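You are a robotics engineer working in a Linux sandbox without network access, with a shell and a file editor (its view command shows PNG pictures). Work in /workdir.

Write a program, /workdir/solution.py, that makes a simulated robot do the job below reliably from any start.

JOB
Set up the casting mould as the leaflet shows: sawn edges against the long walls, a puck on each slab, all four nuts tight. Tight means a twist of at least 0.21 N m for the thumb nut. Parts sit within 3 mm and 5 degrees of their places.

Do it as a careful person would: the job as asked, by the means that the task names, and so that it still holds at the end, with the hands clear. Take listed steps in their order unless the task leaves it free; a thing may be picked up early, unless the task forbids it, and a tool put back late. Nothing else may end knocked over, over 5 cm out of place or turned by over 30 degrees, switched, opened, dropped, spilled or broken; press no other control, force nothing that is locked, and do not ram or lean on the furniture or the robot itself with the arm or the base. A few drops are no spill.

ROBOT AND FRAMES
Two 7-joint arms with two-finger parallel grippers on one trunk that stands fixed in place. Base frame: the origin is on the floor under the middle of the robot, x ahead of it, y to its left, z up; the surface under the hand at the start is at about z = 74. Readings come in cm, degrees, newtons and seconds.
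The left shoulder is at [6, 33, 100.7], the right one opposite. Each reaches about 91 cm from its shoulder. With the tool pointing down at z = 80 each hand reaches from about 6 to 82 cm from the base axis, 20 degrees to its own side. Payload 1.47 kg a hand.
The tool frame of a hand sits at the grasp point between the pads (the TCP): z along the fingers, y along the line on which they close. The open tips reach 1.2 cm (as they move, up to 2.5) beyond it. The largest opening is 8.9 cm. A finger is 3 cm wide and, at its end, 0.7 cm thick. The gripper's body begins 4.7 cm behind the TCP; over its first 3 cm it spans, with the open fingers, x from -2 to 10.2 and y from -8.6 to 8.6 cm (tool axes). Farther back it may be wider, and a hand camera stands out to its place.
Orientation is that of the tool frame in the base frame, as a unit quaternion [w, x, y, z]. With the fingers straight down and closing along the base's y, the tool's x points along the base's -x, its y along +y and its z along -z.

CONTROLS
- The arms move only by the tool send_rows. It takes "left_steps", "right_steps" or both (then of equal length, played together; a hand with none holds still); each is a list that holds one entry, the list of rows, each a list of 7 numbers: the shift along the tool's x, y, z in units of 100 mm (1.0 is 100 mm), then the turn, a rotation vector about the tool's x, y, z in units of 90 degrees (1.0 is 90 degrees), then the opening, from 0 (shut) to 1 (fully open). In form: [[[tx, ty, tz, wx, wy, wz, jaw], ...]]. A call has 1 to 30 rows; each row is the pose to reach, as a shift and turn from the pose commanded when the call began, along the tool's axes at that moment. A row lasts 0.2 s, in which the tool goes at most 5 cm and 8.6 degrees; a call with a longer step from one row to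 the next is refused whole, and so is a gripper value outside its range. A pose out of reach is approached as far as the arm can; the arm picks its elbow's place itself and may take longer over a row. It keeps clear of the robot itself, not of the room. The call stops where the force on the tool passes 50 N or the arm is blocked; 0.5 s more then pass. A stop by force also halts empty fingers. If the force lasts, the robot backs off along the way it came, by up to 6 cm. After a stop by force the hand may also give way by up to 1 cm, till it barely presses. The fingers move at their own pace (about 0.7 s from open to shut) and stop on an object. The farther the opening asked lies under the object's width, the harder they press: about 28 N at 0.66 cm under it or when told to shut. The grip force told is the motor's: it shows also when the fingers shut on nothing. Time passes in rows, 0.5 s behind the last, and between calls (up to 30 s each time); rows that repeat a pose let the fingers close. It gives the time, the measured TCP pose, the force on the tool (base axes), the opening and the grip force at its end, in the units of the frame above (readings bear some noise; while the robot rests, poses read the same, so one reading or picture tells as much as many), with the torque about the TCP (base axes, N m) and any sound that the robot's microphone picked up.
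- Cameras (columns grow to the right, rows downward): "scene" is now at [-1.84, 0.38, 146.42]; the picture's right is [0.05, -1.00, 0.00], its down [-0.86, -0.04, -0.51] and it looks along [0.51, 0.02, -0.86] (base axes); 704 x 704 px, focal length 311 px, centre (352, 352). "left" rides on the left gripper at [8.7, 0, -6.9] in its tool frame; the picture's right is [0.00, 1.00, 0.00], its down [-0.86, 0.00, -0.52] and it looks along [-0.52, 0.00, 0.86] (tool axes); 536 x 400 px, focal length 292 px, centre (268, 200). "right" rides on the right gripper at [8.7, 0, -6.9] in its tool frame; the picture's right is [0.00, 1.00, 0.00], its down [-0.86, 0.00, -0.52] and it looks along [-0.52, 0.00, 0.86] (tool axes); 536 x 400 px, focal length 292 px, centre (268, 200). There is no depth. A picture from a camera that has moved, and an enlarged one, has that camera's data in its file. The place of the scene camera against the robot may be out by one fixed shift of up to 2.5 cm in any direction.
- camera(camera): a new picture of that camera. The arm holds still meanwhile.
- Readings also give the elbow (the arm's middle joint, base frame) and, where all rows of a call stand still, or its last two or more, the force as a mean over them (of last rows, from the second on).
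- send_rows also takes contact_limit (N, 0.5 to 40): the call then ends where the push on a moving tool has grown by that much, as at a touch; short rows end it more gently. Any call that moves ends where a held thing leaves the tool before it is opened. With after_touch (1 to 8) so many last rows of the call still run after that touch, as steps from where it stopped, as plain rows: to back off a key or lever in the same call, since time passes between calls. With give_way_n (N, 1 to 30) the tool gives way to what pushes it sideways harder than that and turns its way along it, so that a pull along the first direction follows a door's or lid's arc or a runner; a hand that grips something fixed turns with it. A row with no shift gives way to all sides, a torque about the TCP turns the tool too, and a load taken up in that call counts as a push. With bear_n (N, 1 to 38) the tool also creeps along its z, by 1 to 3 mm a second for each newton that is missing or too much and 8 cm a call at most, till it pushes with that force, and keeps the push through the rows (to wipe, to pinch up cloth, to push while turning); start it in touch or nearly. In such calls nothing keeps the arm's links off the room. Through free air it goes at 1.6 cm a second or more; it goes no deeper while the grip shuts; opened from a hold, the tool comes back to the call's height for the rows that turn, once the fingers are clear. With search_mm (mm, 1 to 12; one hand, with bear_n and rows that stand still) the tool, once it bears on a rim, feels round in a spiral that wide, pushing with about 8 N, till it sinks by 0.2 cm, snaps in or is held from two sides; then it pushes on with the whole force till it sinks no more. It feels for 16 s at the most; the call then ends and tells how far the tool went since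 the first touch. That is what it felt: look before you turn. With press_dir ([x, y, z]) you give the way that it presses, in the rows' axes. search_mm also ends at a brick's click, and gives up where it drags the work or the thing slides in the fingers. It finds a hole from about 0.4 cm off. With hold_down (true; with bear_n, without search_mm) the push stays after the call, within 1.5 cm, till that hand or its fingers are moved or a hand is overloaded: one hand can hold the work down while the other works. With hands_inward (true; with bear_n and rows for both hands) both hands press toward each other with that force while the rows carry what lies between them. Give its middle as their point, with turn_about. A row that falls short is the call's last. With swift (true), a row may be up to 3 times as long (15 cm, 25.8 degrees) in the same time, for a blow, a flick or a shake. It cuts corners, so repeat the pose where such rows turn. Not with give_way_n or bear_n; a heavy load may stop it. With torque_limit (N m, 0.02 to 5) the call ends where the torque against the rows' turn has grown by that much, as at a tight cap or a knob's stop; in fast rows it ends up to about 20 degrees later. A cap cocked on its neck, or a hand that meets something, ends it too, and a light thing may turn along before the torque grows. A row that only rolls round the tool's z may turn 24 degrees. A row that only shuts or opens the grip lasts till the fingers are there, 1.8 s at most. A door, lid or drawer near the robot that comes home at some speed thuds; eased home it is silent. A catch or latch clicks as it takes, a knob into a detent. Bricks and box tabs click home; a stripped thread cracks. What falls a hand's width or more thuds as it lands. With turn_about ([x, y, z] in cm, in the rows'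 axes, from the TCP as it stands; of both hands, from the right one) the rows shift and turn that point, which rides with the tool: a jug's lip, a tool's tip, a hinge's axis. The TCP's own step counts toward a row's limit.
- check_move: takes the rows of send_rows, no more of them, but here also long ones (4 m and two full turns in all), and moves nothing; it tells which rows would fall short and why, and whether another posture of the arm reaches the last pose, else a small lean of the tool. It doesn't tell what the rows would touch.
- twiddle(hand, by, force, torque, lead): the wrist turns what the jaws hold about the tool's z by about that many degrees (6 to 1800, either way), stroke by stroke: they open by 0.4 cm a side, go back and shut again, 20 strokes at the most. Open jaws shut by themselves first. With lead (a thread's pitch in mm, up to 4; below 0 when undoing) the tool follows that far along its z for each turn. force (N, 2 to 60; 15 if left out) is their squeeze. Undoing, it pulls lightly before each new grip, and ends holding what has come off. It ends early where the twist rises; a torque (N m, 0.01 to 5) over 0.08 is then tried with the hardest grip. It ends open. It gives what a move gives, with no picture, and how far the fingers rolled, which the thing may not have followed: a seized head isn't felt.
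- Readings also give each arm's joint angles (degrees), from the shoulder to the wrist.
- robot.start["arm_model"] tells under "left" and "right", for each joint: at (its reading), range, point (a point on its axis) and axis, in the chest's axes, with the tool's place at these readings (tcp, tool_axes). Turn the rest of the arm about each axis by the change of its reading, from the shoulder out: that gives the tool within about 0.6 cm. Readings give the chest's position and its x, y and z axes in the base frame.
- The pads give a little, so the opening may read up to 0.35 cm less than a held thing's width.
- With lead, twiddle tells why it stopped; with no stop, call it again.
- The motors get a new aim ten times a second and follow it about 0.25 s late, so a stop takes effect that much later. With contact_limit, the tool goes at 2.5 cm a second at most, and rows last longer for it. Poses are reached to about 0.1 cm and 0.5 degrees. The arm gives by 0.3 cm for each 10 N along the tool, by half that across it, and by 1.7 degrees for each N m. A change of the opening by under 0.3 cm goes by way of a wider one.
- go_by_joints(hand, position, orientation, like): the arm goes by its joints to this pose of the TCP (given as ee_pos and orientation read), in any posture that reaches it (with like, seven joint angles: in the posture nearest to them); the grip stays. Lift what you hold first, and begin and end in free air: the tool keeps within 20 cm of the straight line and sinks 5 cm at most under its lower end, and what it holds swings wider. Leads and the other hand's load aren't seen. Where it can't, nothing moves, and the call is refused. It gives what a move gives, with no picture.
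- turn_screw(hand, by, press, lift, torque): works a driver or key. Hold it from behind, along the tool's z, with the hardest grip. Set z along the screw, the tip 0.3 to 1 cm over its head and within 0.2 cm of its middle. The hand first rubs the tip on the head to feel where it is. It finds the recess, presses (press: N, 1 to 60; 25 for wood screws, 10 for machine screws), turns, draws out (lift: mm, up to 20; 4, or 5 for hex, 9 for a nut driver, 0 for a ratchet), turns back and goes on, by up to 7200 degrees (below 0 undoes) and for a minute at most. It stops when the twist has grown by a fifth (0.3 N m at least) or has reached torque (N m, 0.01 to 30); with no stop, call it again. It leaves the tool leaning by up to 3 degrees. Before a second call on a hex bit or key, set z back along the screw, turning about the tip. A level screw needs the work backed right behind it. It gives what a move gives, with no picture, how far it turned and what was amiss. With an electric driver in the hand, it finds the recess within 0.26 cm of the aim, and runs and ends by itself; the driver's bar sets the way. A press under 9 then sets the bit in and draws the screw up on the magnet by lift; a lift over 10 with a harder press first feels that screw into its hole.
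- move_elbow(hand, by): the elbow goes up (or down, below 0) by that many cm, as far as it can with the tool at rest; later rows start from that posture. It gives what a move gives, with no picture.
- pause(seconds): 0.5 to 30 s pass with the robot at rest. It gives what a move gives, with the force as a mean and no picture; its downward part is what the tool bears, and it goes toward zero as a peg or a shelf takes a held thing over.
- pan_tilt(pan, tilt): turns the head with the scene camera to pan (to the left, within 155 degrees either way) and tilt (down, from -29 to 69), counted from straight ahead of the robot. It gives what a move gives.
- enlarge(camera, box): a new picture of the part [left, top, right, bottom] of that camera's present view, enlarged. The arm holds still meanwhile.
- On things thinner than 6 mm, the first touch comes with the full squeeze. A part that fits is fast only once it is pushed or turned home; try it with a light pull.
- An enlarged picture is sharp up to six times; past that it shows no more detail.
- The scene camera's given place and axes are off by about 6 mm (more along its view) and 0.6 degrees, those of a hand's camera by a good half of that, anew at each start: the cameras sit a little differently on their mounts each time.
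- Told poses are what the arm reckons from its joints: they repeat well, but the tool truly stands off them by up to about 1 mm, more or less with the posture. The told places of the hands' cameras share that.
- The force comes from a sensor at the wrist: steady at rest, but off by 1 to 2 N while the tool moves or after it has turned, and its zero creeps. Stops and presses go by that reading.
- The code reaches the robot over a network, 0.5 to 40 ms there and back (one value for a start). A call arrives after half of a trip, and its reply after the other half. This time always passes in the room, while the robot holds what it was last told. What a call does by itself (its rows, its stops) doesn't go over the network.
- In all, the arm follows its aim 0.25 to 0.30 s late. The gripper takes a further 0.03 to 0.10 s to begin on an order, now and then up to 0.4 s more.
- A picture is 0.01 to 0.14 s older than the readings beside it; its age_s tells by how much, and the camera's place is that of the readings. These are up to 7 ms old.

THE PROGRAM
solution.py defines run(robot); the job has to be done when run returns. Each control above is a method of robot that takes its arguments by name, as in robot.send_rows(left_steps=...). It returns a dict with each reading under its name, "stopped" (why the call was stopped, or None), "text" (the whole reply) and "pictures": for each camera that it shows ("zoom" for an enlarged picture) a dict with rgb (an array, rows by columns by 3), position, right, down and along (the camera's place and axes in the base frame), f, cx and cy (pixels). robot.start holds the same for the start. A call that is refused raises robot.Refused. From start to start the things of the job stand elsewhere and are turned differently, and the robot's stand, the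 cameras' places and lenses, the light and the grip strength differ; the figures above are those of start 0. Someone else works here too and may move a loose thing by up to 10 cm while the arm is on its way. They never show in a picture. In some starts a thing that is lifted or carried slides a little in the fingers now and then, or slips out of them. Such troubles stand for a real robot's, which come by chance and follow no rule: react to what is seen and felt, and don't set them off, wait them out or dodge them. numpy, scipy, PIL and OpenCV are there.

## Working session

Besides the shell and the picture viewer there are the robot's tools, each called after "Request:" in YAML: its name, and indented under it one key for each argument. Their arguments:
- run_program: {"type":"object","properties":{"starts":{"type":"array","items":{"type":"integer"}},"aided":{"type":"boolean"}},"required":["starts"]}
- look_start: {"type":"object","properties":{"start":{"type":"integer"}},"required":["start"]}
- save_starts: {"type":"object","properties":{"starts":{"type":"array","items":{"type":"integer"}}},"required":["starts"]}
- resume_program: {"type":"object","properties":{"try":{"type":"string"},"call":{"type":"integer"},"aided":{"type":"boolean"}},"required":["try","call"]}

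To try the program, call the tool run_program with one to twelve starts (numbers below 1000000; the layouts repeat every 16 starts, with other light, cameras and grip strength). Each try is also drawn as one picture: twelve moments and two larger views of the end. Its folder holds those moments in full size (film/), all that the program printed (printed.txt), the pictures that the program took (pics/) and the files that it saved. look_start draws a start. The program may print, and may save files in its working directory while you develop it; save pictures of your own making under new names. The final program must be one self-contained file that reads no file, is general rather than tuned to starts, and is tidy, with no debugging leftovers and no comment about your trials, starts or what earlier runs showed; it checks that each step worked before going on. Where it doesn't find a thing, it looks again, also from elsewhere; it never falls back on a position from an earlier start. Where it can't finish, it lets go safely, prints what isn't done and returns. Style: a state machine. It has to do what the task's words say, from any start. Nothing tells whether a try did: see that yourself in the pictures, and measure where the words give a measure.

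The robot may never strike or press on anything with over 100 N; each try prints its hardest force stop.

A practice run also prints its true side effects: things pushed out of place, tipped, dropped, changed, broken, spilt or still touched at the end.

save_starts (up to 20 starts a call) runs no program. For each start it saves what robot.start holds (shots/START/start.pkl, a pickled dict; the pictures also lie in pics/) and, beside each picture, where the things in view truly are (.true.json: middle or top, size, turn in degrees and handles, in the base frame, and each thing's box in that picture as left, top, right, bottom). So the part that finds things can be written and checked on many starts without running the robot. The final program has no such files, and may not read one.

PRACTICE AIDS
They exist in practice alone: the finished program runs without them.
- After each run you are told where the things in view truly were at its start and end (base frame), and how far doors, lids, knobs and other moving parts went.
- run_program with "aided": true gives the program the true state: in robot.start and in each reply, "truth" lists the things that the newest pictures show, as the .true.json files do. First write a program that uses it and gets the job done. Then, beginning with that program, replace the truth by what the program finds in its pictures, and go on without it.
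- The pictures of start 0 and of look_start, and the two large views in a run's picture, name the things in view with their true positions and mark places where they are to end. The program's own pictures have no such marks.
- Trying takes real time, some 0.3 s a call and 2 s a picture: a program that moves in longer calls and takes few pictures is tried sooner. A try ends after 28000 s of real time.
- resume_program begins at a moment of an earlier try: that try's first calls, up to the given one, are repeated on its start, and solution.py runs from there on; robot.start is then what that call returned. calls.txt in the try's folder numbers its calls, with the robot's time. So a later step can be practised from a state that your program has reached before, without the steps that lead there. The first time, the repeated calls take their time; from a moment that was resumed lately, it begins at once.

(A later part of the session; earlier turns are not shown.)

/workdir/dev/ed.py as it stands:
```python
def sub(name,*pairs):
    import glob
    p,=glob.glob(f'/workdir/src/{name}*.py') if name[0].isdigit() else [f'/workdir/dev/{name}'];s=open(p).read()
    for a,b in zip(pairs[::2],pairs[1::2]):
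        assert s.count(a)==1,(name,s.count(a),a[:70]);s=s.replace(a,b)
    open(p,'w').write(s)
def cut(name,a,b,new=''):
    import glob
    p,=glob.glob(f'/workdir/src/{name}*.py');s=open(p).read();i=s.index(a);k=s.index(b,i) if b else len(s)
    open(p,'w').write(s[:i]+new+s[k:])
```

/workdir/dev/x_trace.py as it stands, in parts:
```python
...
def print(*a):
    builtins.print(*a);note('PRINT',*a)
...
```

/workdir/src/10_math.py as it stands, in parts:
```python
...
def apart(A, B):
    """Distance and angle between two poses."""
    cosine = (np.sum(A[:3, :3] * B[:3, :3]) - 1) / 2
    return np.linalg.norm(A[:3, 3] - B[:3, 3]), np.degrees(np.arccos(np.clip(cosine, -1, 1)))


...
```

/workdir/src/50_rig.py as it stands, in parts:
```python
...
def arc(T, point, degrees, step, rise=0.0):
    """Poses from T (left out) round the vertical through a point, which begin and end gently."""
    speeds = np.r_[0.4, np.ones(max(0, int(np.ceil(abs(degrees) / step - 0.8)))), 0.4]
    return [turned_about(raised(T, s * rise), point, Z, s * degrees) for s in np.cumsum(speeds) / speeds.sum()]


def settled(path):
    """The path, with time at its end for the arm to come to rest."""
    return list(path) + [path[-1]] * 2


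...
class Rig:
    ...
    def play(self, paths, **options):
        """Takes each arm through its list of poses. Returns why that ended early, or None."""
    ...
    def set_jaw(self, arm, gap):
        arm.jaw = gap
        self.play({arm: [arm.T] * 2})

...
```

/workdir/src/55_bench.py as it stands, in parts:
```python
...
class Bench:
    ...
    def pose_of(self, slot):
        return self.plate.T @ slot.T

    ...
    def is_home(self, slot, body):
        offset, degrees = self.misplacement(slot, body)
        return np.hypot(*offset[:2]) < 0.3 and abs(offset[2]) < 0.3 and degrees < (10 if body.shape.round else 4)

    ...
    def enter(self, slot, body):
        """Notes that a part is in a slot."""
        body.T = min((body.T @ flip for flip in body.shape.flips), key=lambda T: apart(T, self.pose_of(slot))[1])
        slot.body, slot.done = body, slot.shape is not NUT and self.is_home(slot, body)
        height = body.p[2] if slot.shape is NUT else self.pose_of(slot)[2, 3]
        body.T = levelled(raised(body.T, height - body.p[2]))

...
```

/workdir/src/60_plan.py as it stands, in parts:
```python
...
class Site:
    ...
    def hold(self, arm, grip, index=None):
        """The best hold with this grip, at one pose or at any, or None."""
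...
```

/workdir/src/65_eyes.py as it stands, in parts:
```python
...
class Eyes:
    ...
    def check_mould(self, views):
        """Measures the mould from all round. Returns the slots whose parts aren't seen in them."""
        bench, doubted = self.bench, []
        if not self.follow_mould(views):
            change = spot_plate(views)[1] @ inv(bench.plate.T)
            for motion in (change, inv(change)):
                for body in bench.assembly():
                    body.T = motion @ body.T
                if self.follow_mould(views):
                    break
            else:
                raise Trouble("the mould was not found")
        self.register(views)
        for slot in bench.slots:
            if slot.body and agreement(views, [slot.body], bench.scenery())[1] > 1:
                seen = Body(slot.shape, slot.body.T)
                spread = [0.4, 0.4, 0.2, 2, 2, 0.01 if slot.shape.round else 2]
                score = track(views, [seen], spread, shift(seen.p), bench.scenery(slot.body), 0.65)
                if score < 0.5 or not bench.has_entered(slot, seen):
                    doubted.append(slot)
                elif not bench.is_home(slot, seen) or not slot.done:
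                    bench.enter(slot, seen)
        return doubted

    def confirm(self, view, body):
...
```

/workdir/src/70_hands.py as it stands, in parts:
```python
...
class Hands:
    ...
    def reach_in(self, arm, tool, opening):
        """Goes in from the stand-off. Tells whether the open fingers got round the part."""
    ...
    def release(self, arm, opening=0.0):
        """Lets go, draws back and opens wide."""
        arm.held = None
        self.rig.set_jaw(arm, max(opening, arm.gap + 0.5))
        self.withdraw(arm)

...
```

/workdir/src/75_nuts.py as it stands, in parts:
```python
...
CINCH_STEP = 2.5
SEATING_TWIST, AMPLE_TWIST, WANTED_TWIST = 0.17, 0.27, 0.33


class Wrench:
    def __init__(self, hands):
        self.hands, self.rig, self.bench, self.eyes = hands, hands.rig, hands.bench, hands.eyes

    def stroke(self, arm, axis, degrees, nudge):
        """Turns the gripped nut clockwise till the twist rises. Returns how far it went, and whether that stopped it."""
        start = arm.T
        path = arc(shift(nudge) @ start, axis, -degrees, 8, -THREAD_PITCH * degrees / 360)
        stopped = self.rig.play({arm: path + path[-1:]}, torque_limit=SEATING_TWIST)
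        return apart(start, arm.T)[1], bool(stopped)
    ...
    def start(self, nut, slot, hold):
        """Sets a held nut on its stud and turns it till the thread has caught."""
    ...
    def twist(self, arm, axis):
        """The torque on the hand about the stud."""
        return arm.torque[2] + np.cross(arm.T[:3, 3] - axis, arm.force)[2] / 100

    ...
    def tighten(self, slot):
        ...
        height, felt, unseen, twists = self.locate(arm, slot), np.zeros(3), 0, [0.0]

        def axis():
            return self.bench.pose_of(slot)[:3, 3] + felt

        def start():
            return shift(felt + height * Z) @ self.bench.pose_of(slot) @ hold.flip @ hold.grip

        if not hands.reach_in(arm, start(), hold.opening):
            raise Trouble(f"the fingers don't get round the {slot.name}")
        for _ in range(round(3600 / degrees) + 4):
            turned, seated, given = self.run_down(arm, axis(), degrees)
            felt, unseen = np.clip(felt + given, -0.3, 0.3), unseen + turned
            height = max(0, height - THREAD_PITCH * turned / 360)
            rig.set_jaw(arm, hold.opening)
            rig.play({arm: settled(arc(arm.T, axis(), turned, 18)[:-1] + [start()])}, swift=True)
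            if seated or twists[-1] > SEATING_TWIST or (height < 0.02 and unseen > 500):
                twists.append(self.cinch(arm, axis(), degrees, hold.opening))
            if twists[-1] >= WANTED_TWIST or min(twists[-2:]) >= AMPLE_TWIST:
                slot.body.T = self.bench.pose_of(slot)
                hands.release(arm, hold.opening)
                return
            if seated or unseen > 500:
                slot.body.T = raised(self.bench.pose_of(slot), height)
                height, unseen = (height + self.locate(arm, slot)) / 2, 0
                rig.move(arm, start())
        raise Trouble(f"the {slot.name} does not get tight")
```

```bash
cd /workdir && cat src/50_rig.py src/70_hands.py
```

```text
# ---------------------------------------------------------------------------
# The robot: arms, moves and pictures
# ---------------------------------------------------------------------------

ROWS_PER_CALL = 30
CRUISE_LEVELS = TABLE_TOP + np.array([0, 5.8, 8, 10.3, 12, 16, 22])
SWING_LEVEL = TABLE_TOP + 16


class Trouble(Exception):
    """A step did not go as planned."""


class Stuck(Trouble):
    """A held part can't be moved."""


def anywhere(joints):
    return True


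def line(A, B, step=4.0, spin=8.0):
    """Poses from A (left out) to B, at most `step` cm and `spin` degrees apart."""
    distance, degrees = apart(A, B)
    n = int(max(1, np.ceil(distance / step), np.ceil(degrees / spin)))
    return [between(A, B, k / n) for k in range(1, n + 1)]


def sweep(A, B, long_way=False, bow=np.zeros(3)):
    """Poses from A (left out) to B that begin and end gently and bow out by the vector `bow`."""
    _, _, z, w = Rotation.from_matrix((B @ inv(A))[:3, :3]).as_quat(canonical=True)
    twist = np.degrees(2 * np.arctan2(z, w))
    twist -= long_way * np.copysign(360, twist)
    tilt, way = rotvec(turn(Z, -twist) @ B @ inv(A)), B[:3, 3] - A[:3, 3]
    rows = max((np.linalg.norm(way) + np.pi * np.linalg.norm(bow)) / 4.6, (abs(twist) + np.linalg.norm(tilt)) / 8.2)
    if rows < 0.01:
        return []
    speeds = np.r_[0.25, 0.6, np.ones(max(0, int(np.ceil(rows - 1.7)))), 0.6, 0.25]
    return [pose((turn(Z, s * twist) @ turn(tilt, s) @ A)[:3, :3], A[:3, 3] + s * way + np.sin(np.pi * s) * bow)
            for s in np.cumsum(speeds) / speeds.sum()]


def arc(T, point, degrees, step, rise=0.0):
    """Poses from T (left out) round the vertical through a point, which begin and end gently."""
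    speeds = np.r_[0.4, np.ones(max(0, int(np.ceil(abs(degrees) / step - 0.8)))), 0.4]
    return [turned_about(raised(T, s * rise), point, Z, s * degrees) for s in np.cumsum(speeds) / speeds.sum()]


def settled(path):
    """The path, with time at its end for the arm to come to rest."""
    return list(path) + [path[-1]] * 2


def backed(T, distance):
    return T @ shift(0, 0, -distance)


class Arm:
    def __init__(self, name, start):
        self.name, self.camera = name, Camera(name)
        self.kinematics = Kinematics(start["arm_model"][name], start["chest position"])
        self.side = self.kinematics.side
        self.rest = tool_pose(self.kinematics.shoulder + [29, 23 * self.side, 1], -20 * self.side, 10)
        self.rest_joints = self.kinematics.joints(self.rest)
        self.held = self.grip = self.width = None
        self.dead_ends = []
        self.read(start)
        self.jaw = self.gap

    def read(self, reply):
        w, *xyz = reply[f"{self.name}_orientation"]
        self.T = pose(Rotation.from_quat([*xyz, w]).as_matrix(), reply[f"{self.name}_ee_pos"])
        self.gap, self.squeeze = reply[f"{self.name}_finger_gap"], reply[f"{self.name}_grip_force"]
        self.force, self.torque, self.joints = (np.array(reply[f"{self.name}_{key}"], float)
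                                                for key in ("wrist_force", "torque", "joint angles"))
        if self.held:
            self.held.T = self.T @ self.grip

    def take(self, body):
        self.held, self.grip = body, inv(self.T) @ body.T

    def has_lost_hold(self):
        """Whether the fingers have closed further or, where the shut fingers of both hands hold, no longer bear."""
        return self.gap < self.width - 0.5 if self.width else self.force[1] * self.side < 4

    def load(self):
        """The gripper with what it holds, in the tool's frame."""
        return Hull.joined([gripper(self.gap)] + ([self.held.shape.hull.moved(self.grip)] if self.held else []))

    def links(self):
        return Solids([rod(a - 0.6 * r * unit(b - a), b + 0.6 * r * unit(b - a), r)
                       for a, b, r in self.kinematics.links(self.joints)])

    def after(self, joints, path):
        """The joint angles at the end of a path, or None if the arm can't follow it."""
        passed = self.kinematics.follow(joints, path)
        return np.vstack([joints, passed])[-1] if len(passed) == len(path) else None

    def failures_near(self, tools, distance, degrees):
        """How often the arm has failed to get to a pose like each of these."""
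        return sum((np.linalg.norm(tools[..., :3, 3] - T[:3, 3], axis=-1) < distance)
                   & (np.sum(tools[..., :3, :3] * T[:3, :3], (-2, -1)) > 1 + 2 * np.cos(np.radians(degrees)))
                   for T in self.dead_ends)

    def inward(self, point):
        return unit((self.kinematics.shoulder - point) * [1, 1, 0])

    def above(self, T):
        """A pose near T that is high enough for a swing."""
        rise = max(0, SWING_LEVEL - self.load().moved(T).points[:, 2].min())
        options = [shift(rise * (Z + share * self.inward(T[:3, 3]))) @ T for share in (0, 0.5, 1)]
        return options[np.argmin(np.minimum(self.kinematics.strain(options), 50) + [0, 0.2, 0.5])]


class Rig:
    def __init__(self, robot):
        self.robot = robot
        self.arms = self.left, self.right = Arm("left", robot.start), Arm("right", robot.start)
        self.head = Camera("scene")
        self.overview = None

    def other(self, arm):
        return self.right if arm is self.left else self.left

    def holders(self, body):
        return [arm for arm in self.arms if arm.held is body]

    def frame_between_hands(self):
        across = unit(self.left.T[:3, 3] - self.right.T[:3, 3])
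        _, _, down, middle = (self.left.T + self.right.T)[:3].T / 2
        ahead = unit(np.cross(down, across))
        return pose(np.column_stack([ahead, across, np.cross(ahead, across)]), middle)

    def call(self, control, **arguments):
        try:
            reply = getattr(self.robot, control)(**arguments)
        except self.robot.Refused as refusal:
            raise Trouble(f"{control} was refused: {refusal}") from None
        for arm in self.arms:
            if f"{arm.name}_ee_pos" in reply:
                arm.read(reply)
        return reply

    def play(self, paths, **options):
        """Takes each arm through its list of poses. Returns why that ended early, or None."""
        count, starts = max(len(path) for path in paths.values()), {arm: arm.T for arm in paths}
        for first in range(0, count, ROWS_PER_CALL):
            steps = {}
            for arm, path in paths.items():
                poses = (list(path) + [path[-1]] * (count - len(path)))[first:first + ROWS_PER_CALL]
                jaw = float(np.clip(arm.jaw / FULL_GAP, 0, 1))
                rows = [to_vector(inv(starts[arm]) @ T) / [10, 10, 10, 90, 90, 90] for T in poses]
                steps[f"{arm.name}_steps"], starts[arm] = [[row.tolist() + [jaw] for row in rows]], poses[-1]
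            stopped = self.call("send_rows", **steps, **options)["stopped"]
            if stopped:
                return stopped
        return None

    def move(self, arm, goal, step=4.0, **options):
        return self.play({arm: settled(line(arm.T, goal, step))}, **options)

    def set_jaw(self, arm, gap):
        arm.jaw = gap
        self.play({arm: [arm.T] * 2})

    def drive(self, paths, **options):
        """Like play, but the arms have to get through."""
        stopped = self.play({arm: settled(path or [arm.T]) for arm, path in paths.items()}, **options)
        if stopped:
            raise Trouble(stopped)
        for arm, path in paths.items():
            if path and apart(arm.T, path[-1])[0] > 1.0:
                arm.dead_ends.append(path[-1])
                raise Trouble(f"a move of the {arm.name} hand fell short")

    def route(self, arm, joints, start, goal, load, obstacles, onward, other_joints):
        """A way for the load that is free, as low and as straight as can be, or None.

        `onward` tells whether the arm can go on from the joint angles that it ends with.
        """
        other_links = self.other(arm).kinematics.balls(other_joints)
        ends = [load.moved(T) for T in (start, goal)]
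        end_gaps = [hull.gap(obstacles) for hull in ends]
        inward, tried = arm.inward((start[:3, 3] + goal[:3, 3]) / 2), set()

        def clear(T):
            hull = load.moved(T)
            away = [np.linalg.norm((hull.points - end.points)[:, :2], axis=1).min() for end in ends]
            return hull.gap(obstacles, 1.6) > min(1.5, *(gap - 0.15 + 0.15 * d for gap, d in zip(end_gaps, away)))

        for bow, long_way in itertools.product((0, 5, 12, -8, 22), (False, True)):
            failures = 0
            for level in CRUISE_LEVELS[int(apart(start, goal)[0] > 8):]:
                rises = [max(0, level - hull.points[:, 2].min()) for hull in ends]
                if (bow, long_way, *rises) in tried or failures > 1:
                    continue
                tried.add((bow, long_way, *rises))
                A, B = (shift(rise * Z + max(0, rise - 4) * 0.06 * max(bow, 0) * inward) @ T
                        for rise, T in zip(rises, (start, goal)))
                path = sweep(start, A) + sweep(A, B, long_way, bow * inward) + sweep(B, goal)
                if not all(map(clear, path)):
                    continue
                passed = np.vstack([joints, arm.kinematics.follow(joints, path)])
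                if (len(passed) > len(path) and onward(passed[-1])
                        and all(gap_between_balls(arm.kinematics.balls(q), other_links) > 0 for q in passed[1::2])):
                    return path
                failures += 1
        return None

    def glide(self, arm, goal, obstacles, onward=anywhere):
        """Goes to the goal round the obstacles, out of the present posture. Tells whether there was a way."""
        other = self.other(arm)
        obstacles = Hull.joined([obstacles, gripper(other.gap).moved(other.T)])
        path = self.route(arm, arm.joints, arm.T, goal, arm.load(), obstacles, onward, other.joints)
        if path:
            self.drive({arm: path})
        return path is not None

    def posture_for(self, arm, goal, obstacles, onward=anywhere):
        """Joint angles above the goal from which the arm can come down to it and go on, or None."""
        if goal is not arm.rest and arm.failures_near(goal, 4, 20) > 1:
            return None
        high, other = arm.above(goal), self.other(arm)
        postures, strains = arm.kinematics.postures(high)
        other_links = other.kinematics.balls(other.rest_joints)
        for k in np.argsort(strains[0])[[0, 2, 3, 5]]:
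            if np.isfinite(strains[0, k]) and gap_between_balls(arm.kinematics.balls(postures[0, k]), other_links) > 0:
                joints = arm.after(postures[0, k], sweep(high, goal))
                if joints is not None and onward(joints):
                    return postures[0, k]
        return None

    def travel(self, arm, goal, obstacles, onward=anywhere):
        """Goes up, swings over into a fresh posture, and comes down to the goal."""
        distance, degrees = apart(arm.T, goal)
        if distance < 0.2 and degrees < 1:
            return
        if (arm.held or (distance < 12 and degrees < 45)) and self.glide(arm, goal, obstacles, onward):
            return
        posture = self.posture_for(arm, goal, obstacles, onward)
        if posture is not None:
            rise = sweep(arm.T, arm.above(arm.T))
            if rise:
                self.play({arm: rise})
            if not self.swing(arm, posture, obstacles):
                if self.swing(arm, arm.rest_joints, obstacles) or self.glide(arm, arm.rest, obstacles):
                    self.swing(arm, posture, obstacles)
        if not self.glide(arm, goal, obstacles):
            arm.dead_ends.append(goal)
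            raise Trouble(f"no free way for the {arm.name} hand")

    def park(self, arm, obstacles):
        if apart(arm.T, arm.rest)[0] > 1:
            self.travel(arm, arm.rest, obstacles)

    def swing(self, arm, joints, obstacles):
        """Goes by the joints into a posture, if that way is free. Tells whether it did."""
        poses = [arm.kinematics.forward(q)[2] for q in np.linspace(arm.joints, joints, 12)]
        if any(arm.load().moved(T).gap(obstacles) < 2 for T in poses[1:]):
            return False
        *xyz, w = Rotation.from_matrix(poses[-1][:3, :3]).as_quat().tolist()
        try:
            self.call("go_by_joints", hand=arm.name, position=poses[-1][:3, 3].tolist(), orientation=[w, *xyz],
                      like=joints.tolist())
        except Trouble:
            return False
        return apart(arm.T, poses[-1])[0] < 1.5

    def view_of(self, picture, camera):
        parts = [solids for arm in self.arms
                 for solids in (gripper(arm.gap).solids.moved(arm.T).grown(0.25), arm.links())]
        view = View(picture, camera, Solids.joined(parts))
        for arm in self.arms:
            if camera is arm.camera:
                view.told = arm.T @ HAND_CAMERA
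        return view

    def snap(self, camera):
        view = self.view_of(self.call("camera", camera=camera.name)["pictures"][camera.name], camera)
        if camera is self.head:
            self.overview = view
        return view

    def zoom(self, points):
        """An enlarged picture from the head that takes in these points."""
        size = self.overview.size
        pixels = self.overview.project(points)
        side = int(np.clip(np.ptp(pixels, axis=0).max() + 8, size.min() / 6, size.min()))
        left, top = np.clip((pixels.min(0) + pixels.max(0) - side) / 2, 0, size - side).astype(int).tolist()
        reply = self.call("enlarge", camera="scene", box=[left, top, left + side, top + side])
        return self.view_of(reply["pictures"]["zoom"], self.head)

# ---------------------------------------------------------------------------
# Handling
# ---------------------------------------------------------------------------

BOTH_HANDS = dict(hands_inward=True, bear_n=12)
PUSHES = (6, 6, 6, 9, 9, 12, 15)
NUDGES = [np.zeros(3)] + [apply(turn(Z, a), radius * X) for radius, angles in
                          ((0.13, (90, 270, 0, 180)), (0.24, range(45, 405, 45))) for a in angles]


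class Hands:
    def __init__(self, rig, bench, eyes, planner):
        self.rig, self.bench, self.eyes, self.planner = rig, bench, eyes, planner

    def feel(self, arm, goal, limit=4.0, step=0.3):
        """Goes slowly to the goal, or till the hand touches something. Returns the way that is left."""
        self.rig.play({arm: line(arm.T, goal, step, 3)}, contact_limit=limit)
        return apart(arm.T, goal)[0]

    def stand_off(self, hold, onward):
        """Brings the open hand to where it can look at the part and then go straight in."""
        arm, rig = hold.arm, self.rig
        if not rig.other(arm).held:
            rig.park(rig.other(arm), self.bench.obstacles())
        arm.jaw = FULL_GAP
        rig.travel(arm, backed(hold.tool, STANDOFF), self.bench.obstacles(), onward)

    def reach_in(self, arm, tool, opening):
        """Goes in from the stand-off. Tells whether the open fingers got round the part."""
        arm.jaw = opening
        self.rig.drive({arm: line(arm.T, backed(tool, 3.5), 0.9)})
        if abs(arm.gap - opening) > 0.3:
            self.rig.set_jaw(arm, opening)
        left = self.feel(arm, tool)
        if left > 0.15:
            self.rig.move(arm, backed(arm.T, 0.2))
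        return left < 0.45

    def grasp(self, hold, body):
        """Tells whether the part came squarely between the pads."""
        arm = hold.arm
        seen = hold.part if hold.site.aloft else hold.site.origin
        body.T = body.T @ inv(seen) @ hold.pose
        if not self.reach_in(arm, body.T @ hold.grip, hold.opening):
            return False
        self.rig.set_jaw(arm, 0)
        if not -0.55 < arm.gap - hold.width < 0.4 + apart(seen, hold.part)[1] / 40:
            return False
        planned = inv(hold.grip)
        arm.held, arm.grip = body, shift((apply(inv(arm.T), body.p) - planned[:3, 3]) * [1, 0, 1]) @ planned
        arm.width = arm.gap
        body.T = arm.T @ arm.grip
        return True

    def check_hold(self, body):
        if any(arm.has_lost_hold() for arm in self.rig.holders(body)):
            raise Trouble(f"the {body.shape.name} slipped out of the fingers")

    def guide(self, body, path, **options):
        """Takes a part through these poses, with one hand or between two."""
        rig, arms = self.rig, self.rig.holders(body)
        paths = {arm: [T @ inv(body.T) @ arm.T for T in path] for arm in arms}
        if len(arms) == 1:
            rig.play(paths, **options)
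        else:
            seat = inv(rig.frame_between_hands()) @ body.T
            rig.play(paths, **BOTH_HANDS)
            body.T = rig.frame_between_hands() @ seat
            for arm in arms:
                arm.take(body)
        self.check_hold(body)

    def bring(self, body, T, onward=anywhere):
        """Carries a part to a pose, over whatever is in the way."""
        arms = self.rig.holders(body)
        if len(arms) == 2:
            high = raised(body.T, max(0, T[2, 3] - body.p[2]))
            for goal in (high, T):
                self.guide(body, settled(line(body.T, goal, 0.7, 2)))
        else:
            self.rig.travel(arms[0], T @ inv(arms[0].grip), self.bench.obstacles(body), onward)
            self.check_hold(body)

    def lift(self, body, height=1.5):
        """Lifts a part straight up, but not so hard that the plate could come along."""
        start = body.T
        self.guide(body, line(start, raised(start, height), 0.4), contact_limit=7)
        if body.p[2] - start[2, 3] < height - 0.4 or sum(arm.force[2] for arm in self.rig.holders(body)) < -7:
            self.guide(body, line(body.T, start, 0.3), contact_limit=12)
            raise Stuck(f"the {body.shape.name} does not come up")

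    def sink(self, body, T, height, limit, step):
        """Lowers a part till it is at a height above the pose T, or touches. Returns its height then.

        Two hands feel their way step by step, since a stop by force would slacken their hold.
        """
        arms, path = self.rig.holders(body), line(body.T, raised(T, height), step, 1)
        unloaded = sum(arm.force[2] for arm in arms)
        for piece in [path] if len(arms) == 1 else [[U] for U in path]:
            self.guide(body, piece, contact_limit=limit)
            if sum(arm.force[2] for arm in arms) - unloaded > limit:
                break
        return body.p[2] - T[2, 3]

    def lower(self, body, T, pushes=PUSHES[:3]):
        """Lowers a part all the way to the pose T, giving way to its guides. Returns the height that is left."""
        arms = self.rig.holders(body)
        unloaded = sum(arm.force for arm in arms)
        for push in pushes:
            if body.p[2] - T[2, 3] < 0.55 or self.sink(body, T, 0.35, push, 0.3) < 0.55:
                return self.sink(body, T, -0.3, 3, 0.08)
            T = shift(np.clip((sum(arm.force for arm in arms) - unloaded) / 50, -0.1, 0.1) * [1, 1, 0]) @ T
        return body.p[2] - T[2, 3]

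    def hover(self, body, T):
        """Takes a part from its lookout to a pose just above its place."""
        over = pose(T[:3, :3], np.r_[T[:2, 3], max(T[2, 3], body.p[2])])
        self.guide(body, settled(line(body.T, over, 0.5, 2) + line(over, T, 0.4)), contact_limit=5)

    def feel_in(self, body, T, entry, nudges):
        """Tries spots round the pose T till the part goes in between its guides. Returns that pose, or None."""
        clear = entry + 0.35
        for nudge in nudges:
            aim = shift(nudge) @ T
            self.guide(body, settled([raised(body.T, T[2, 3] + clear - body.p[2]), raised(aim, clear)]))
            height = self.sink(body, aim, entry - 0.75, 2.5, 0.07)
            if height < entry - 0.5:
                return aim
            clear = max(height, entry) + 0.2
        return None

    def look_out(self, body, slot, T, careful):
        """Holds a part where the camera sees both it and its place, and measures them."""
        arms, obstacles = self.rig.holders(body), self.bench.obstacles(body)
        arm, load = arms[0], Hull.joined([arm.load().moved(inv(arm.grip)) for arm in arms])
        aside = unit(((T @ inv(arm.grip))[:3, 1] if len(arms) == 1 else X) * [1, 1, 0])
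        aside *= np.sign(aside @ (self.bench.plate.p - T[:3, 3] + arm.inward(T[:3, 3])))
        for distance in (0,) if slot.shape in (PUCK, *SLABS) else (2.5, -2.5, 0):
            lookout = shift(distance * aside) @ raised(T, slot.entry + HOVER + 0.4)
            while load.moved(lookout).gap(obstacles) < 0.9 and lookout[2, 3] < SWING_LEVEL:
                lookout = raised(lookout, 0.7)
            onward = self.planner.can_reach(arm, lookout @ inv(arm.grip), T @ inv(arm.grip))
            if len(arms) == 2 or self.rig.posture_for(arm, lookout @ inv(arm.grip), obstacles, onward) is not None:
                break
        self.bring(body, lookout, onward)
        self.eyes.line_up(body, T[:3, 3], careful)
        self.check_hold(body)

    def check_room(self, body, T):
        """The hand has to fit into the mould with the part as it now sits in the fingers."""
        arm, *others = self.rig.holders(body)
        if not others and gripper(arm.gap).moved(raised(T, 0.2) @ inv(arm.grip)).gap(self.bench.obstacles(body)) < -0.1:
            raise Trouble(f"the {body.shape.name} has slid too far in the fingers")

    def place(self, body, slot, offset):
        """Lines a held part up with its slot by sight and by touch, and lowers it there."""
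        for attempt in range(3):
            self.look_out(body, slot, self.bench.aim_for(slot) @ offset, attempt > 0 or slot.shape is SHORT_WALL)
            T = self.bench.aim_for(slot) @ offset
            self.check_room(body, T)
            self.hover(body, raised(T, slot.entry + 0.45))
            aim = self.feel_in(body, T, slot.entry, NUDGES[:(1, 5, 13)[attempt]]) if slot.entry else T
            slack = 0.55 if slot.shape is PUCK else slot.entry - 1.5 if attempt == 2 or slot.shape is LONG_WALL else 0.3
            if aim is not None and self.lower(body, aim, PUSHES if slot.entry else PUSHES[:1]) < slack:
                return
            self.lift(body, max(0.3, T[2, 3] + slot.entry + 0.6 - body.p[2]))
        raise Trouble(f"the {slot.name} does not go in")

    def set_down(self, body, hold):
        self.bring(body, hover_over(hold) @ inv(hold.grip), self.planner.can_put(hold))
        self.eyes.measure_grip([self.rig.snap(hold.arm.camera)], body)
        self.hover(body, raised(hold.pose, min(hold.site.entry, 3)))
        if self.lower(body, hold.pose) > 0.8:
            raise Trouble(f"something is under the {body.shape.name}")

    def release(self, arm, opening=0.0):
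        """Lets go, draws back and opens wide."""
        arm.held = None
        self.rig.set_jaw(arm, max(opening, arm.gap + 0.5))
        self.withdraw(arm)

    def withdraw(self, arm):
        path = [backed(arm.T, d) for d in (0.4, 1, 1.8, 2.8, 4, 5.5, 6.6, STANDOFF)]
        if gripper(FULL_GAP).moved(path[-1]).gap(self.bench.obstacles()) < 0.8:
            path += line(path[-1], raised(path[-1], 3), 1.0)
        self.rig.play({arm: settled(path)})
        self.rig.set_jaw(arm, FULL_GAP)

    def get_clear(self, arm):
        """Frees a hand, wherever it is; what it still holds is first lowered till it rests on something."""
        if arm.held:
            self.feel(arm, raised(arm.T, TABLE_TOP - arm.T[2, 3]), 3)
        if arm.held or gripper(FULL_GAP).moved(arm.T).gap(self.bench.obstacles()) < 2.5:
            self.release(arm, arm.gap + 0.8)
        elif arm.gap < FULL_GAP - 0.5:
            self.rig.set_jaw(arm, FULL_GAP)

    def clasp(self, wall):
        """Takes a long wall that stands on the plate by its ends, between the shut fingers of both hands."""
        rig, frame = self.rig, shift(wall.p) @ turn(Z, (heading(wall.T[:3, 1]) + 90) % 180 - 90)
        holds = self.planner.end_holds()
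        for arm, T in holds.items():
            high, far = (frame @ shift(x, arm.side, z) @ T for x, z in ((0, 3.5), (self.bench.plate.p[0] + STUD_X - wall.p[0], 7)))
            rig.set_jaw(arm, 0)
            rig.travel(arm, high, self.bench.obstacles(), self.planner.can_reach(arm, high, far, raised(far, -7)))
        rig.drive({arm: line(arm.T, frame @ shift(0, 0.5 * arm.side, 0) @ T, 0.5) for arm, T in holds.items()}, contact_limit=5)
        rig.play({arm: [arm.T] * 6 for arm in rig.arms}, **BOTH_HANDS)
        gaps = [apply(inv(frame), arm.T[:3, 3])[1] - T[1, 3] for arm, T in holds.items()]
        if abs(gaps[0] - gaps[1]) > 0.8:
            raise Trouble("the hands don't bear on the long wall's ends")
        wall.T = shift(np.mean(gaps) * frame[:3, 1]) @ wall.T
        for arm in rig.arms:
            arm.take(wall)
            arm.width = 0

    def unclasp(self):
        rig = self.rig
        for arm in rig.arms:
            arm.held = None
        rig.play({arm: line(arm.T, shift(2.6 * arm.side * Y) @ arm.T, 0.3) for arm in rig.arms})
        rig.drive({arm: line(arm.T, backed(arm.T, STANDOFF + 2), 1.5) for arm in rig.arms})
        for arm in rig.arms:
            rig.set_jaw(arm, FULL_GAP)

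    def drag(self, body, arm, path):
        """Slides a part under the shut fingers, on a path that leads down, along and up. Tells whether it met something."""
        rig, obstacles = self.rig, self.bench.obstacles()
        way = path[2][:3, 3] - path[1][:3, 3]
        rig.park(rig.other(arm), obstacles)
        rig.set_jaw(arm, 0)
        rig.travel(arm, path[0], obstacles, self.planner.can_reach(arm, *path))
        if self.feel(arm, raised(path[1], 0.5)) < 0.3 and self.feel(arm, raised(path[1], -0.4), 3, 0.1) > 0.1:
            rig.play({arm: [arm.T] * 2 + settled(line(arm.T, shift(way) @ arm.T, 0.25))},
                     bear_n=4, press_dir=(-arm.T[2, :3]).tolist(), contact_limit=18)
            body.T = shift((arm.T[:3, 3] - path[1][:3, 3]) * [1, 1, 0]) @ body.T
        loaded = arm.force
        rig.move(arm, shift(Z - 0.15 * unit(way)) @ arm.T, 0.3)
        resistance = (arm.force - loaded) @ unit(way)
        self.withdraw(arm)
        return resistance > 3
```

```bash
cd /workdir && ls runs/022_start73; python3 - <<'E'
import re
st=''
for l in open('/workdir/runs/022_start73/trace.txt'):
    m=re.match(r'#(\d+) ',l)
    if m and 1090<=int(m.group(1))<=1186:
        m2=re.match(r'#(\d+) .*> [lr] (\d+)r (.*?)p \[(.*?)\].* f \[(.*?)\] t \[(.*?)\] gap (\S+) (\S+)',l)
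        if m2:
            n,r,o,p,fo,t,g,sq=m2.groups()
            if int(n)<1104 or 1136<int(n)<1150: print(l.strip()[:200])
            else: print(f"{float(t.split()[2])*100:.0f}",end=' ')
E
```

```text
calls.txt
film
film.png
fits.pkl
pics
printed.txt
solution.py
states.pkl
trace.txt
views.pkl
#1090 2049s   > r 2r  p [68.57 -9.3  84.59] z [-0.   -0.01 -1.  ] f [0.1 0.4 0.3] t [-0.05 -0.03  0.03] gap 3.04 5.5 q [  8  49  22  67 -18  67 -76]
#1091 2053s   > r 14r {'torque_limit': 0.17} p [68.52 -9.29 84.56] z [-0.01  0.01 -1.  ] f [0.3 2.  0.1] t [ 0.01 -0.01 -0.06] gap 3.04 5.5 q [17 48  6 67 -4 66  8]
#1092 2056s   > r 14r {'torque_limit': 0.17} p [68.53 -9.25 84.56] z [ 0.01  0.01 -1.  ] f [1.  2.4 0.1] t [ 0.05 -0.08  0.05] gap 3.04 6.6 q [ 27  47 -11  70   9  64  91]
#1093 2057s   > r 2r  p [68.51 -9.35 84.56] z [ 0.01  0.01 -1.  ] f [-0.2  0.4  0.1] t [-0.06 -0.05  0.02] gap 4.41 0.1 q [ 27  47 -11  70   9  64  91]
#1094 2061s   > r 14r {'swift': True} p [68.55 -9.26 84.51] z [ 0.  0. -1.] f [ 0.5  0.7 -0.5] t [-0.09  0.05  0.03] gap 4.41 0.1 q [  8  49  21  68 -18  66 -76]
#1095 2062s   > r 2r  p [68.53 -9.25 84.51] z [ 0.  0. -1.] f [ 0.2  0.8 -0.1] t [-0.11  0.01  0.03] gap 3.04 5.7 q [  8  49  21  68 -18  66 -76]
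#1096 2066s   > r 14r {'torque_limit': 0.17} p [68.59 -9.28 84.48] z [ 0. -0. -1.] f [-0.2 -0.8 -0.4] t [ 0.06 -0.03 -0.04] gap 3.04 5.8 q [16 47  7 68 -6 65  8]
#1097 2067s   > r 14r {'torque_limit': 0.17} p [68.56 -9.29 84.47] z [-0. -0. -1.] f [-0.8 -0.3  0.1] t [ 0.04 -0.03 -0.06] gap 3.04 5.9 q [18 47  4 68 -3 65 26] stopped in row 4 (right hand): the tor
#1098 2068s   > r 2r  p [68.56 -9.29 84.47] z [-0. -0. -1.] f [-0.4 -0.1  0. ] t [ 0.02 -0.06  0.01] gap 4.41 0.1 q [18 47  4 68 -3 65 26]
#1099 2071s   > r 10r {'swift': True} p [68.56 -9.3  84.5 ] z [-0.  0. -1.] f [0.8 0.3 0.7] t [-0.04  0.1   0.02] gap 4.41 0.0 q [  7  49  23  68 -19  67 -76]
#1100 2072s   > r 3r  p [68.56 -9.31 84.5 ] z [-0.  0. -1.] f [0.8 0.3 0.5] t [-0.03  0.1   0.02] gap 4.41 0.0 q [  7  49  23  68 -19  67 -76]
#1101 2073s   > r 2r  p [68.56 -9.31 84.5 ] z [-0.  0. -1.] f [-1.3  0.4  1.1] t [-0.09 -0.15  0.08] gap 3.04 20.6 q [  7  49  23  68 -19  67 -76]
#1102 2074s   > r 3r  p [68.56 -9.31 84.5 ] z [-0.  0. -1.] f [-0.4  0.5  0.6] t [-0.06 -0.14  0.2 ] gap 3.04 21.2 q [  7  49  22  68 -18  67 -73]
#1103 2076s   > r 3r  p [68.55 -9.31 84.5 ] z [-0.  0. -1.] f [2.8 1.3 0.3] t [-0.05  0.14  0.19] gap 3.04 20.4 q [  7  49  22  68 -18  66 -71]
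16 28 36 20 30 24 34 42 28 26 33 19 16 14 7 4 14 3 7 13 24 36 25 23 37 29 17 22 23 14 23 13 17 #1137 2116s   > r 3r  p [68.53 -9.27 84.54] z [ 0.01  0.   -1.  ] f [-0.6 -0.3  0.6] t [-0.03 -0.11  0.13] gap 3.13 20.5 q [17 47  7 69 -5 64  8]
#1138 2118s   > r 2r  p [68.53 -9.26 84.53] z [ 0.01 -0.   -1.  ] f [-0.4  0.1  0.3] t [-0.02 -0.06  0.01] gap 4.41 0.0 q [17 47  6 69 -6 64  8]
#1140 2122s   > r 14r  p [68.42 -9.31 84.42] z [ 0.    0.01 -1.  ] f [0.  0.  0.6] t [ 0.01 -0.02  0.01] gap 4.41 0.0 q [  7  49  22  69 -18  65 -75]
#1141 2123s   > r 2r  p [68.49 -9.29 84.45] z [ 0.    0.01 -1.  ] f [4.6 1.5 0.2] t [ 0.01 -0.01  0.  ] gap 3.15 10.1 q [  7  49  22  69 -18  65 -75]
#1142 2127s   > r 14r {'torque_limit': 0.17} p [68.42 -9.28 84.45] z [ 0.   -0.01 -1.  ] f [ 1.7  0.5 -0.1] t [0.04 0.   0.03] gap 3.09 8.4 q [17 47  6 69 -5 64  9]
#1143 2128s   > r 14r {'torque_limit': 0.17} p [68.36 -9.28 84.44] z [ 0.   -0.01 -1.  ] f [-1.5 -1.1  0.3] t [ 0.03 -0.02 -0.05] gap 3.09 8.1 q [18 47  4 69 -4 65 16] stopped in row 3 (right hand): t
#1144 2130s   > r 2r  p [68.46 -9.3  84.44] z [-0.   -0.01 -1.  ] f [ 0.  -0.5 -0.1] t [ 0.08  0.01 -0.01] gap 4.41 0.0 q [18 47  4 68 -4 65 15]
#1145 2132s   > r 9r {'swift': True} p [68.48 -9.21 84.45] z [ 0.  0. -1.] f [0.1 0.1 0.6] t [0.   0.   0.01] gap 4.41 0.1 q [  7  49  22  68 -18  66 -76]
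#1146 2133s   > r 3r  p [68.48 -9.22 84.46] z [ 0.  0. -1.] f [ 0.5 -0.2  0.5] t [0.04 0.06 0.01] gap 4.41 0.1 q [  7  49  22  68 -18  66 -76]
#1147 2134s   > r 2r  p [68.5  -9.21 84.46] z [ 0.  0. -1.] f [-1.1 -1.   2.2] t [0.05 0.08 0.06] gap 3.15 21.1 q [  7  49  22  68 -18  66 -76]
#1148 2135s   > r 3r  p [68.49 -9.17 84.45] z [ 0.  0. -1.] f [-0.2  0.1  1.1] t [-0.01  0.19  0.17] gap 3.15 20.9 q [  8  49  21  68 -18  66 -74]
#1149 2136s   > r 3r  p [68.5  -9.18 84.45] z [ 0.  0. -1.] f [-0.3 -0.7  1.4] t [-0.04  0.19  0.17] gap 3.15 20.7 q [  8  49  21  68 -17  66 -71]
18 19 17 18 6 1 22 34 30 21 23 10 19 25 17 16 25 9 6 0 1 12 29 32 23 28 32 19 16 9 24 21 8 16 0 -1 -1 
```

```bash
cd /workdir/dev && cat > e1.py <<'E'
from ed import *
sub('65','''                elif not bench.is_home(slot, seen) or not slot.done:
                    bench.enter(slot, seen)
''','''                elif not bench.is_home(slot, seen) or not slot.done:
                    slot.body.T = seen.T
                    bench.enter(slot, slot.body)
''')
sub('75','SEATING_TWIST, AMPLE_TWIST, WANTED_TWIST = 0.17, 0.27, 0.33','SEATING_TWIST, TIGHT_TWIST, WANTED_TWIST = 0.17, 0.21, 0.33',
'''class Wrench:
''','''def is_tight(twists):
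    """Whether a nut has held clearly more than the twist that is asked for: once by far, or several times by a little."""
    return sum(max(0, twist - TIGHT_TWIST - 0.02) for twist in twists) >= 0.075


class Wrench:
''',
'''        rig.set_jaw(arm, opening)
        return held
''','''        rig.set_jaw(arm, opening)
        return held - max(0, self.twist(arm, axis) - unloaded)
''',
'''        if not hands.reach_in(arm, start(), hold.opening):
''','''        def swing_back(turned):
            rig.play({arm: settled(arc(arm.T, axis(), turned, 18)[:-1] + [start()])}, swift=True)

        if not hands.reach_in(arm, start(), hold.opening):
''',
'''            rig.play({arm: settled(arc(arm.T, axis(), turned, 18)[:-1] + [start()])}, swift=True)
            if seated or twists''','''            swing_back(turned)
            if seated or twists''',
'''            if twists[-1] >= WANTED_TWIST or min(twists[-2:]) >= AMPLE_TWIST:
                slot.body.T = self.bench.pose_of(slot)
                hands.release(arm, hold.opening)
                return
''','''                if is_tight(twists):
                    slot.body.T = self.bench.pose_of(slot)
                    hands.release(arm, hold.opening)
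                    return
                swing_back(apart(arm.T, start())[1])
''')
E
python3 e1.py; cd ..; dev/sm 022_start74 0 330 | cut -c1-1200
```

```text
== 022_start74 [surv#7] m92w
#53 88s flwall l:180/24>-80/0 s-3 $4.9 72 [seek#62]
#73 159s flwall l:-7/28>-0/15 s-2 $4.7 89 [seek#83]
#94 201s flwall l:-174/28>0/15 s2 $4.7 75 [seek#104]
#115 246s flwall l:-6/28>-0/15 s0 $4.1 91 [seek#125]
#136 289s flwall l:-0/24>100/0 s-3 $5.0 81 66(0.6)v35 [down] 73(0.6)
  !!#152 something is under the long wall [put_#152] 75(0.9) [surv#166] m90w
#211 431s flwall l:180/24>-80/0 s-3 $5.3 72 34(0.8)v54 [seek#221]
#232 495s flwall l:-0/28>-90/28 s6 $3.9 96 92 [down] 90 97 [ands] m88w 84w m81w 86
#309 602s nlwall l:1/15>-90/15 s-0 $0.3 96 90 m86 92
```

```bash
cd /workdir && ls runs/022_start74/pics | head -40 | tr '\n' ' '; W=170 dev/tr 022_start74 53 62; W=170 dev/tr 022_start74 76 83; W=170 dev/tr 022_start74 119 125;  W=170 dev/tr 022_start74 139 160
```

```text
000_left.json 000_left.png 000_right.json 000_right.png 000_scene.json 000_scene.png 007_scene.json 007_scene.png 008_zoom.json 008_zoom.png 009_zoom.json 009_zoom.png 010_zoom.json 010_zoom.png 011_zoom.json 011_zoom.png 015_left.json 015_left.png 018_left.json 018_left.png 021_left.json 021_left.png 024_left.json 024_left.png 028_left.json 028_left.png 033_left.json 033_left.png 041_right.json 041_right.png 045_right.json 045_right.png 047_right.json 047_right.png 051_right.json 051_right.png 055_right.json 055_right.png 060_right.json 060_right.png #53 88s > view 17 scene
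#53 88s track base plate 1 v [2, 9, 10, 15, 16] 0.92 d [0. 0 0 0 0 0.01]
#53 88s plate [71. -8.02 77.07 0.01 0 0.03] leaf [88.21 -6.97 74. 0 0. 9.64]
#53 88s long wall 0.93 [65.5 26.8 77.1] yaw -0 tilt 180
#53 88s long wall 0.91 [74.4 30.7 77.1] yaw 1 tilt 0
#53 88s short wall 0.93 [73.5 -43.9 77.1] yaw 0 tilt 0
#53 88s short wall 0.88 [59.5 -53.5 76.8] yaw 60 tilt 10
#53 88s short wall 0.86 [68.2 -54.7 76.7] yaw 76 tilt 8
#53 88s red slab 0.82 [73. -36.7 76.3] yaw -0 tilt 0
#53 88s red slab 0.82 [58. -29.2 76.3] yaw -0 tilt 0
#53 88s yellow slab 0.83 [73. -29.3 76.3] yaw 0 tilt 0
#53 88s yellow slab 0.78 [58. -36.8 76.3] yaw -0 tilt 0
#53 88s clamp bar 0.91 [71. 14.5 77. ] yaw 0 tilt 0
#53 88s clamp bar 0.89 [71. 20.5 77. ] yaw 0 tilt 0
#53 88s thumb nut 0.96 [54. 20.5 76.5] yaw 0 tilt 0
#53 88s thumb nut 0.95 [51.5 12.5 76.5] yaw -0 tilt 0
#53 88s thumb nut 0.95 [57.8 -0.2 76.5] yaw -0 tilt 0
#53 88s thumb nut 0.94 [51. 5.7 76.5] yaw -0 tilt 0
#53 88s puck 0.94 [58.1 -11.4 76.2] yaw 0 tilt 0
#53 88s puck 0.93 [49.4 -7.4 76.2] yaw 0 tilt 0
#53 88s puck 0.92 [51.1 -23.9 76.2] yaw 0 tilt 0
#53 88s puck 0.89 [46.9 -15.8 74.8] yaw -0 tilt 0
#53 88s STATE choose wall 242 cpu 34
#53 88s STATE approach far long wall wall 249 cpu 41 l:180/24>-80/0 s-3 $4.9
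#54 128s > l go_by_joints {'hand': 'left'} p [68.12 23.17 93.23] f [0.4 0.2 -0.2] t [-0.03 0.06 0.04] gap 8.87 0.1
#55 130s > l 6r p [68.13 23.19 85.56] f [0.5 0.5 -0.2] t [-0.06 0.07 0.03] gap 8.87 0.1
#56 130s > view 18 left
#56 130s track long wall 1 v [18] 0.72 d [-0.02 -0.06 0 0.02 0.01 -0.01]
#56 130s STATE pick far long wall wall 265 cpu 41
#57 133s > l 6r p [68.07 24.57 82.33] f [0.2 0 -0.3] t [0.02 0.04 0.02] gap 3.08 0.0
#58 135s > l 12r L4.0 p [68.17 25.59 80.29] f [0.3 0.4 0.5] t [0.03 0.07 0.04] gap 3.08 0.1 stopped in row 11 (left hand): the force on the tool changed by as much as was
#59 136s > l 3r p [68.16 25.45 80.48] f [0. 0 0.1] t [0. 0 -0.01] gap 3.08 0.0
#60 138s > l 2r p [68.17 25.46 80.47] f [-0.2 0.1 0.1] t [-0.02 -0.02 -0.01] gap 3.55 0.0
#61 140s > l 10r p [68.11 22.6 86.88] f [0. 0 0.2] t [-0.02 -0.01 0 ] gap 3.55 0.1
#62 142s > l 2r p [68.11 22.61 86.87] f [0. -0.2 0 ] t [0.02 -0.01 0 ] gap 8.87 0.0
#62 142s STATE seek far long wall wall 274 cpu 41
#76 172s > l 7r p [65.95 23.1 85.6 ] f [0. -1.1 0.1] t [0.09 -0.03 -0.03] gap 8.87 0.1
#77 172s > view 22 left
#77 172s track long wall 1 v [22] 0.89 d [-0.04 -0.01 -0.01 0.21 -0.03 0.04]
#77 172s STATE pick far long wall wall 304 cpu 49
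#78 174s > l 6r p [66.79 24.43 82.55] f [-0.1 -1. 0 ] t [0.08 -0.04 -0.02] gap 3.08 0.1
#79 176s > l 12r L4.0 p [67.36 25.39 80.63] f [0.1 0.2 0.3] t [-0.01 0.01 -0.01] gap 3.08 0.6 stopped in row 9 (left hand): the force on the tool changed by as much as wa
#80 178s > l 3r p [67.36 25.29 80.81] f [0.4 0.1 -0.1] t [-0.01 0.05 0.01] gap 3.08 0.1
#81 179s > l 2r p [67.36 25.25 80.79] f [-0.1 0.1 -0.1] t [-0.01 0 -0.01] gap 3.55 0.0
#82 181s > l 10r p [65.55 22.52 86.98] f [-0.2 0.1 0.2] t [-0.01 -0.01 -0.03] gap 3.55 0.1
#83 183s > l 2r p [65.55 22.52 86.96] f [0.2 0.3 0.1] t [-0.05 0.04 -0.02] gap 8.84 0.1
#83 183s STATE seek far long wall wall 312 cpu 49
#119 260s > view 30 left
#119 260s track long wall 1 v [30] 0.91 d [-0.01 0 -0.03 0.18 -0.16 -0.13]
#119 260s STATE pick far long wall wall 396 cpu 65
#120 261s > l 6r p [64.25 24.44 82.56] f [-0.3 -0.8 0.2] t [0.05 -0.07 -0.04] gap 3.08 0.1
#121 264s > l 12r L4.0 p [64.79 25.28 80.69] f [-0.3 0.1 0.6] t [0.05 0.02 0.02] gap 3.08 0.4 stopped in row 10 (left hand): the force on the tool changed by as much as w
#122 265s > l 3r p [64.67 25.18 80.77] f [0.1 -0.2 -0.2] t [0.04 0.01 0.01] gap 3.08 0.0
#123 266s > l 2r p [64.67 25.18 80.77] f [0. 0.1 -0.2] t [0. -0.01 -0.01] gap 3.55 0.0
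#124 269s > l 10r p [62.83 22.43 86.96] f [0.1 0.2 -0.1] t [-0.02 0.02 0 ] gap 3.55 0.2
#125 270s > l 2r p [62.84 22.44 86.95] f [0. 0.1 0 ] t [-0.03 0.01 0 ] gap 8.87 0.0
#125 270s STATE seek far long wall wall 407 cpu 65
#139 302s > l 6r p [68.22 23.13 85.48] f [0. 0 0.] t [0. 0.02 0 ] gap 8.87 0.0
#140 302s > view 34 left
#140 302s track long wall 1 v [34] 0.81 d [0.02 0.01 -0.01 0.12 0 -0.04]
#140 302s STATE pick far long wall wall 445 cpu 74
#141 304s > l 6r p [68.33 24.58 82.36] f [0. -0.1 -0.5] t [0.05 0.01 -0.01] gap 3.13 0.1
#142 308s > l 12r L4.0 p [68.34 25.89 79.57] f [0.2 0.1 0.5] t [-0.06 0.03 0.01] gap 3.13 0.1 stopped in row 12 (left hand): the force on the tool changed by as much as w
#143 309s > l 3r p [68.3 25.79 79.75] f [-0.1 0.1 0.3] t [-0.03 -0.01 -0.02] gap 3.13 0.0
#144 310s > l 2r p [68.35 25.78 79.81] f [0.6 0.2 2.5] t [-0.02 0.09 -0.08] gap 2.84 28.0
#145 310s > view 35 left
#145 310s track long wall 1 v [35] 0.66 d [-0.19 -0.36 0.37 -0.41 -5.09 0.47]
#146 312s > l 4r L7 p [68.25 25.67 81.22] f [0. 0.2 -2.3] t [-0.02 -0.05 0.02] gap 2.69 28.1
#146 312s STATE deliver far long wall wall 464 cpu 74
#146 312s STATE set_down far long wall wall 464 cpu 74
#147 318s > l 28r p [54.02 -8.27 81.38] f [0.2 0.4 -2. ] t [0.02 0.06 0.03] gap 2.64 28.2
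#148 318s > view 36 left
#148 318s track long wall 1 v [36] 0.73 d [0.47 0.06 -0.35 0.04 0.45 0.2 ]
#149 321s > l 7r L5 p [54.08 -8.83 80.39] f [0.1 0 -0.4] t [0.05 0.02 -0.02] gap 2.64 27.9
#150 322s > l 3r L6 p [54.11 -8.83 80.42] f [0.1 -0.2 -1.6] t [0.08 0.02 0 ] gap 2.64 28.3 stopped in row 2 (left hand): the force on the tool changed by as much as was a
#151 323s > l 3r L6 p [54.07 -8.88 80.39] f [-0.1 0.2 -1.7] t [-0.08 -0.05 0.03] gap 2.6 28.2 stopped in row 3 (left hand): the force on the tool changed by as much as wa
#152 324s > l 3r L6 p [54.11 -8.9 80.41] f [-0.1 0.1 -1.8] t [-0.01 0.01 -0.01] gap 2.6 28.4 stopped in row 3 (left hand): the force on the tool changed by as much as was
#152 324s PRINT Trouble: something is under the long wall
#152 324s STATE put_back far long wall wall 491 cpu 75
#154 330s > l 18r L7 p [54.06 -8.84 87.2 ] f [0.1 0.3 -2.2] t [0.02 0.03 0 ] gap 2.6 28.3
#155 335s > l 20r p [67.8 25.95 84.25] f [-0.1 -0.2 -2.3] t [-0.01 -0.09 -0.03] gap 2.6 27.9
#156 335s > view 37 left
#156 335s track long wall 1 v [37] 0.75 d [-0.47 -0.21 0.76 -0.17 -1.65 -0.01]
#157 338s > l 8r L5 p [68.33 25.41 83.06] f [0. 0.1 -2.2] t [-0.02 -0.06 0 ] gap 2.6 27.6
#158 340s > l 9r L6 p [68.26 25.42 80.55] f [0.5 0.2 0 ] t [0.06 0.32 -0.08] gap 2.6 28.3
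#159 342s > l 10r L3 p [68.27 25.42 80.2 ] f [0.3 -0.5 -1. ] t [-0.02 0.15 0.07] gap 2.57 27.8 stopped in row 8 (left hand): the force on the tool changed by as much as w
#159 342s STATE let_go far long wall wall 523 cpu 76
#160 343s > l 21r L3 p [68.28 25.35 80.2 ] f [-0.7 -0.2 1.1] t [0. 0.18 -0.06] gap 2.57 27.5 stopped in row 2 (left hand): the force on the tool changed by as much as was
```

```bash
cd /workdir && python3 - <<'E'
from PIL import Image
import glob
fs=['015_left','018_left','021_left','055_right']
fs=sorted(glob.glob('runs/022_start74/pics/*_left.png'))[1:10]
ims=[Image.open(f) for f in (fs[0],fs[1],fs[2],fs[6])]
m=Image.new('RGB',(1072,800))
for i,im in enumerate(ims): m.paste(im,((i%2)*536,(i//2)*400))
m.save('m.png')
E
grep -n "RAIL\|KIT_BOARD" src/30_shapes.py | head; grep -n "long wall" runs/022_start74/trace.txt | grep yaw | head
```

```text
14:TABLE_TOP, BOARD_THICKNESS, MAT_THICKNESS, RAIL_HEIGHT = 74.0, 1.4, 0.2, 1.0
306:    rails = [block(x - 0.5, x + 0.5, 20.3, 31.2, 0, RAIL_HEIGHT) for x in (-5, 5)]
379:BASE_PLATE, KIT_BOARD, LEAFLET = base_plate(), kit_board(), leaflet()
57:#53 88s     long wall 0.93 [65.5 26.8 77.1] yaw -0 tilt 180
58:#53 88s     long wall 0.91 [74.4 30.7 77.1] yaw 1 tilt 0
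269:#211 431s     long wall 0.93 [65.7 26.8 77.1] yaw -0 tilt 180
270:#211 431s     long wall 0.91 [74.4 30.7 77.1] yaw 1 tilt 0
```

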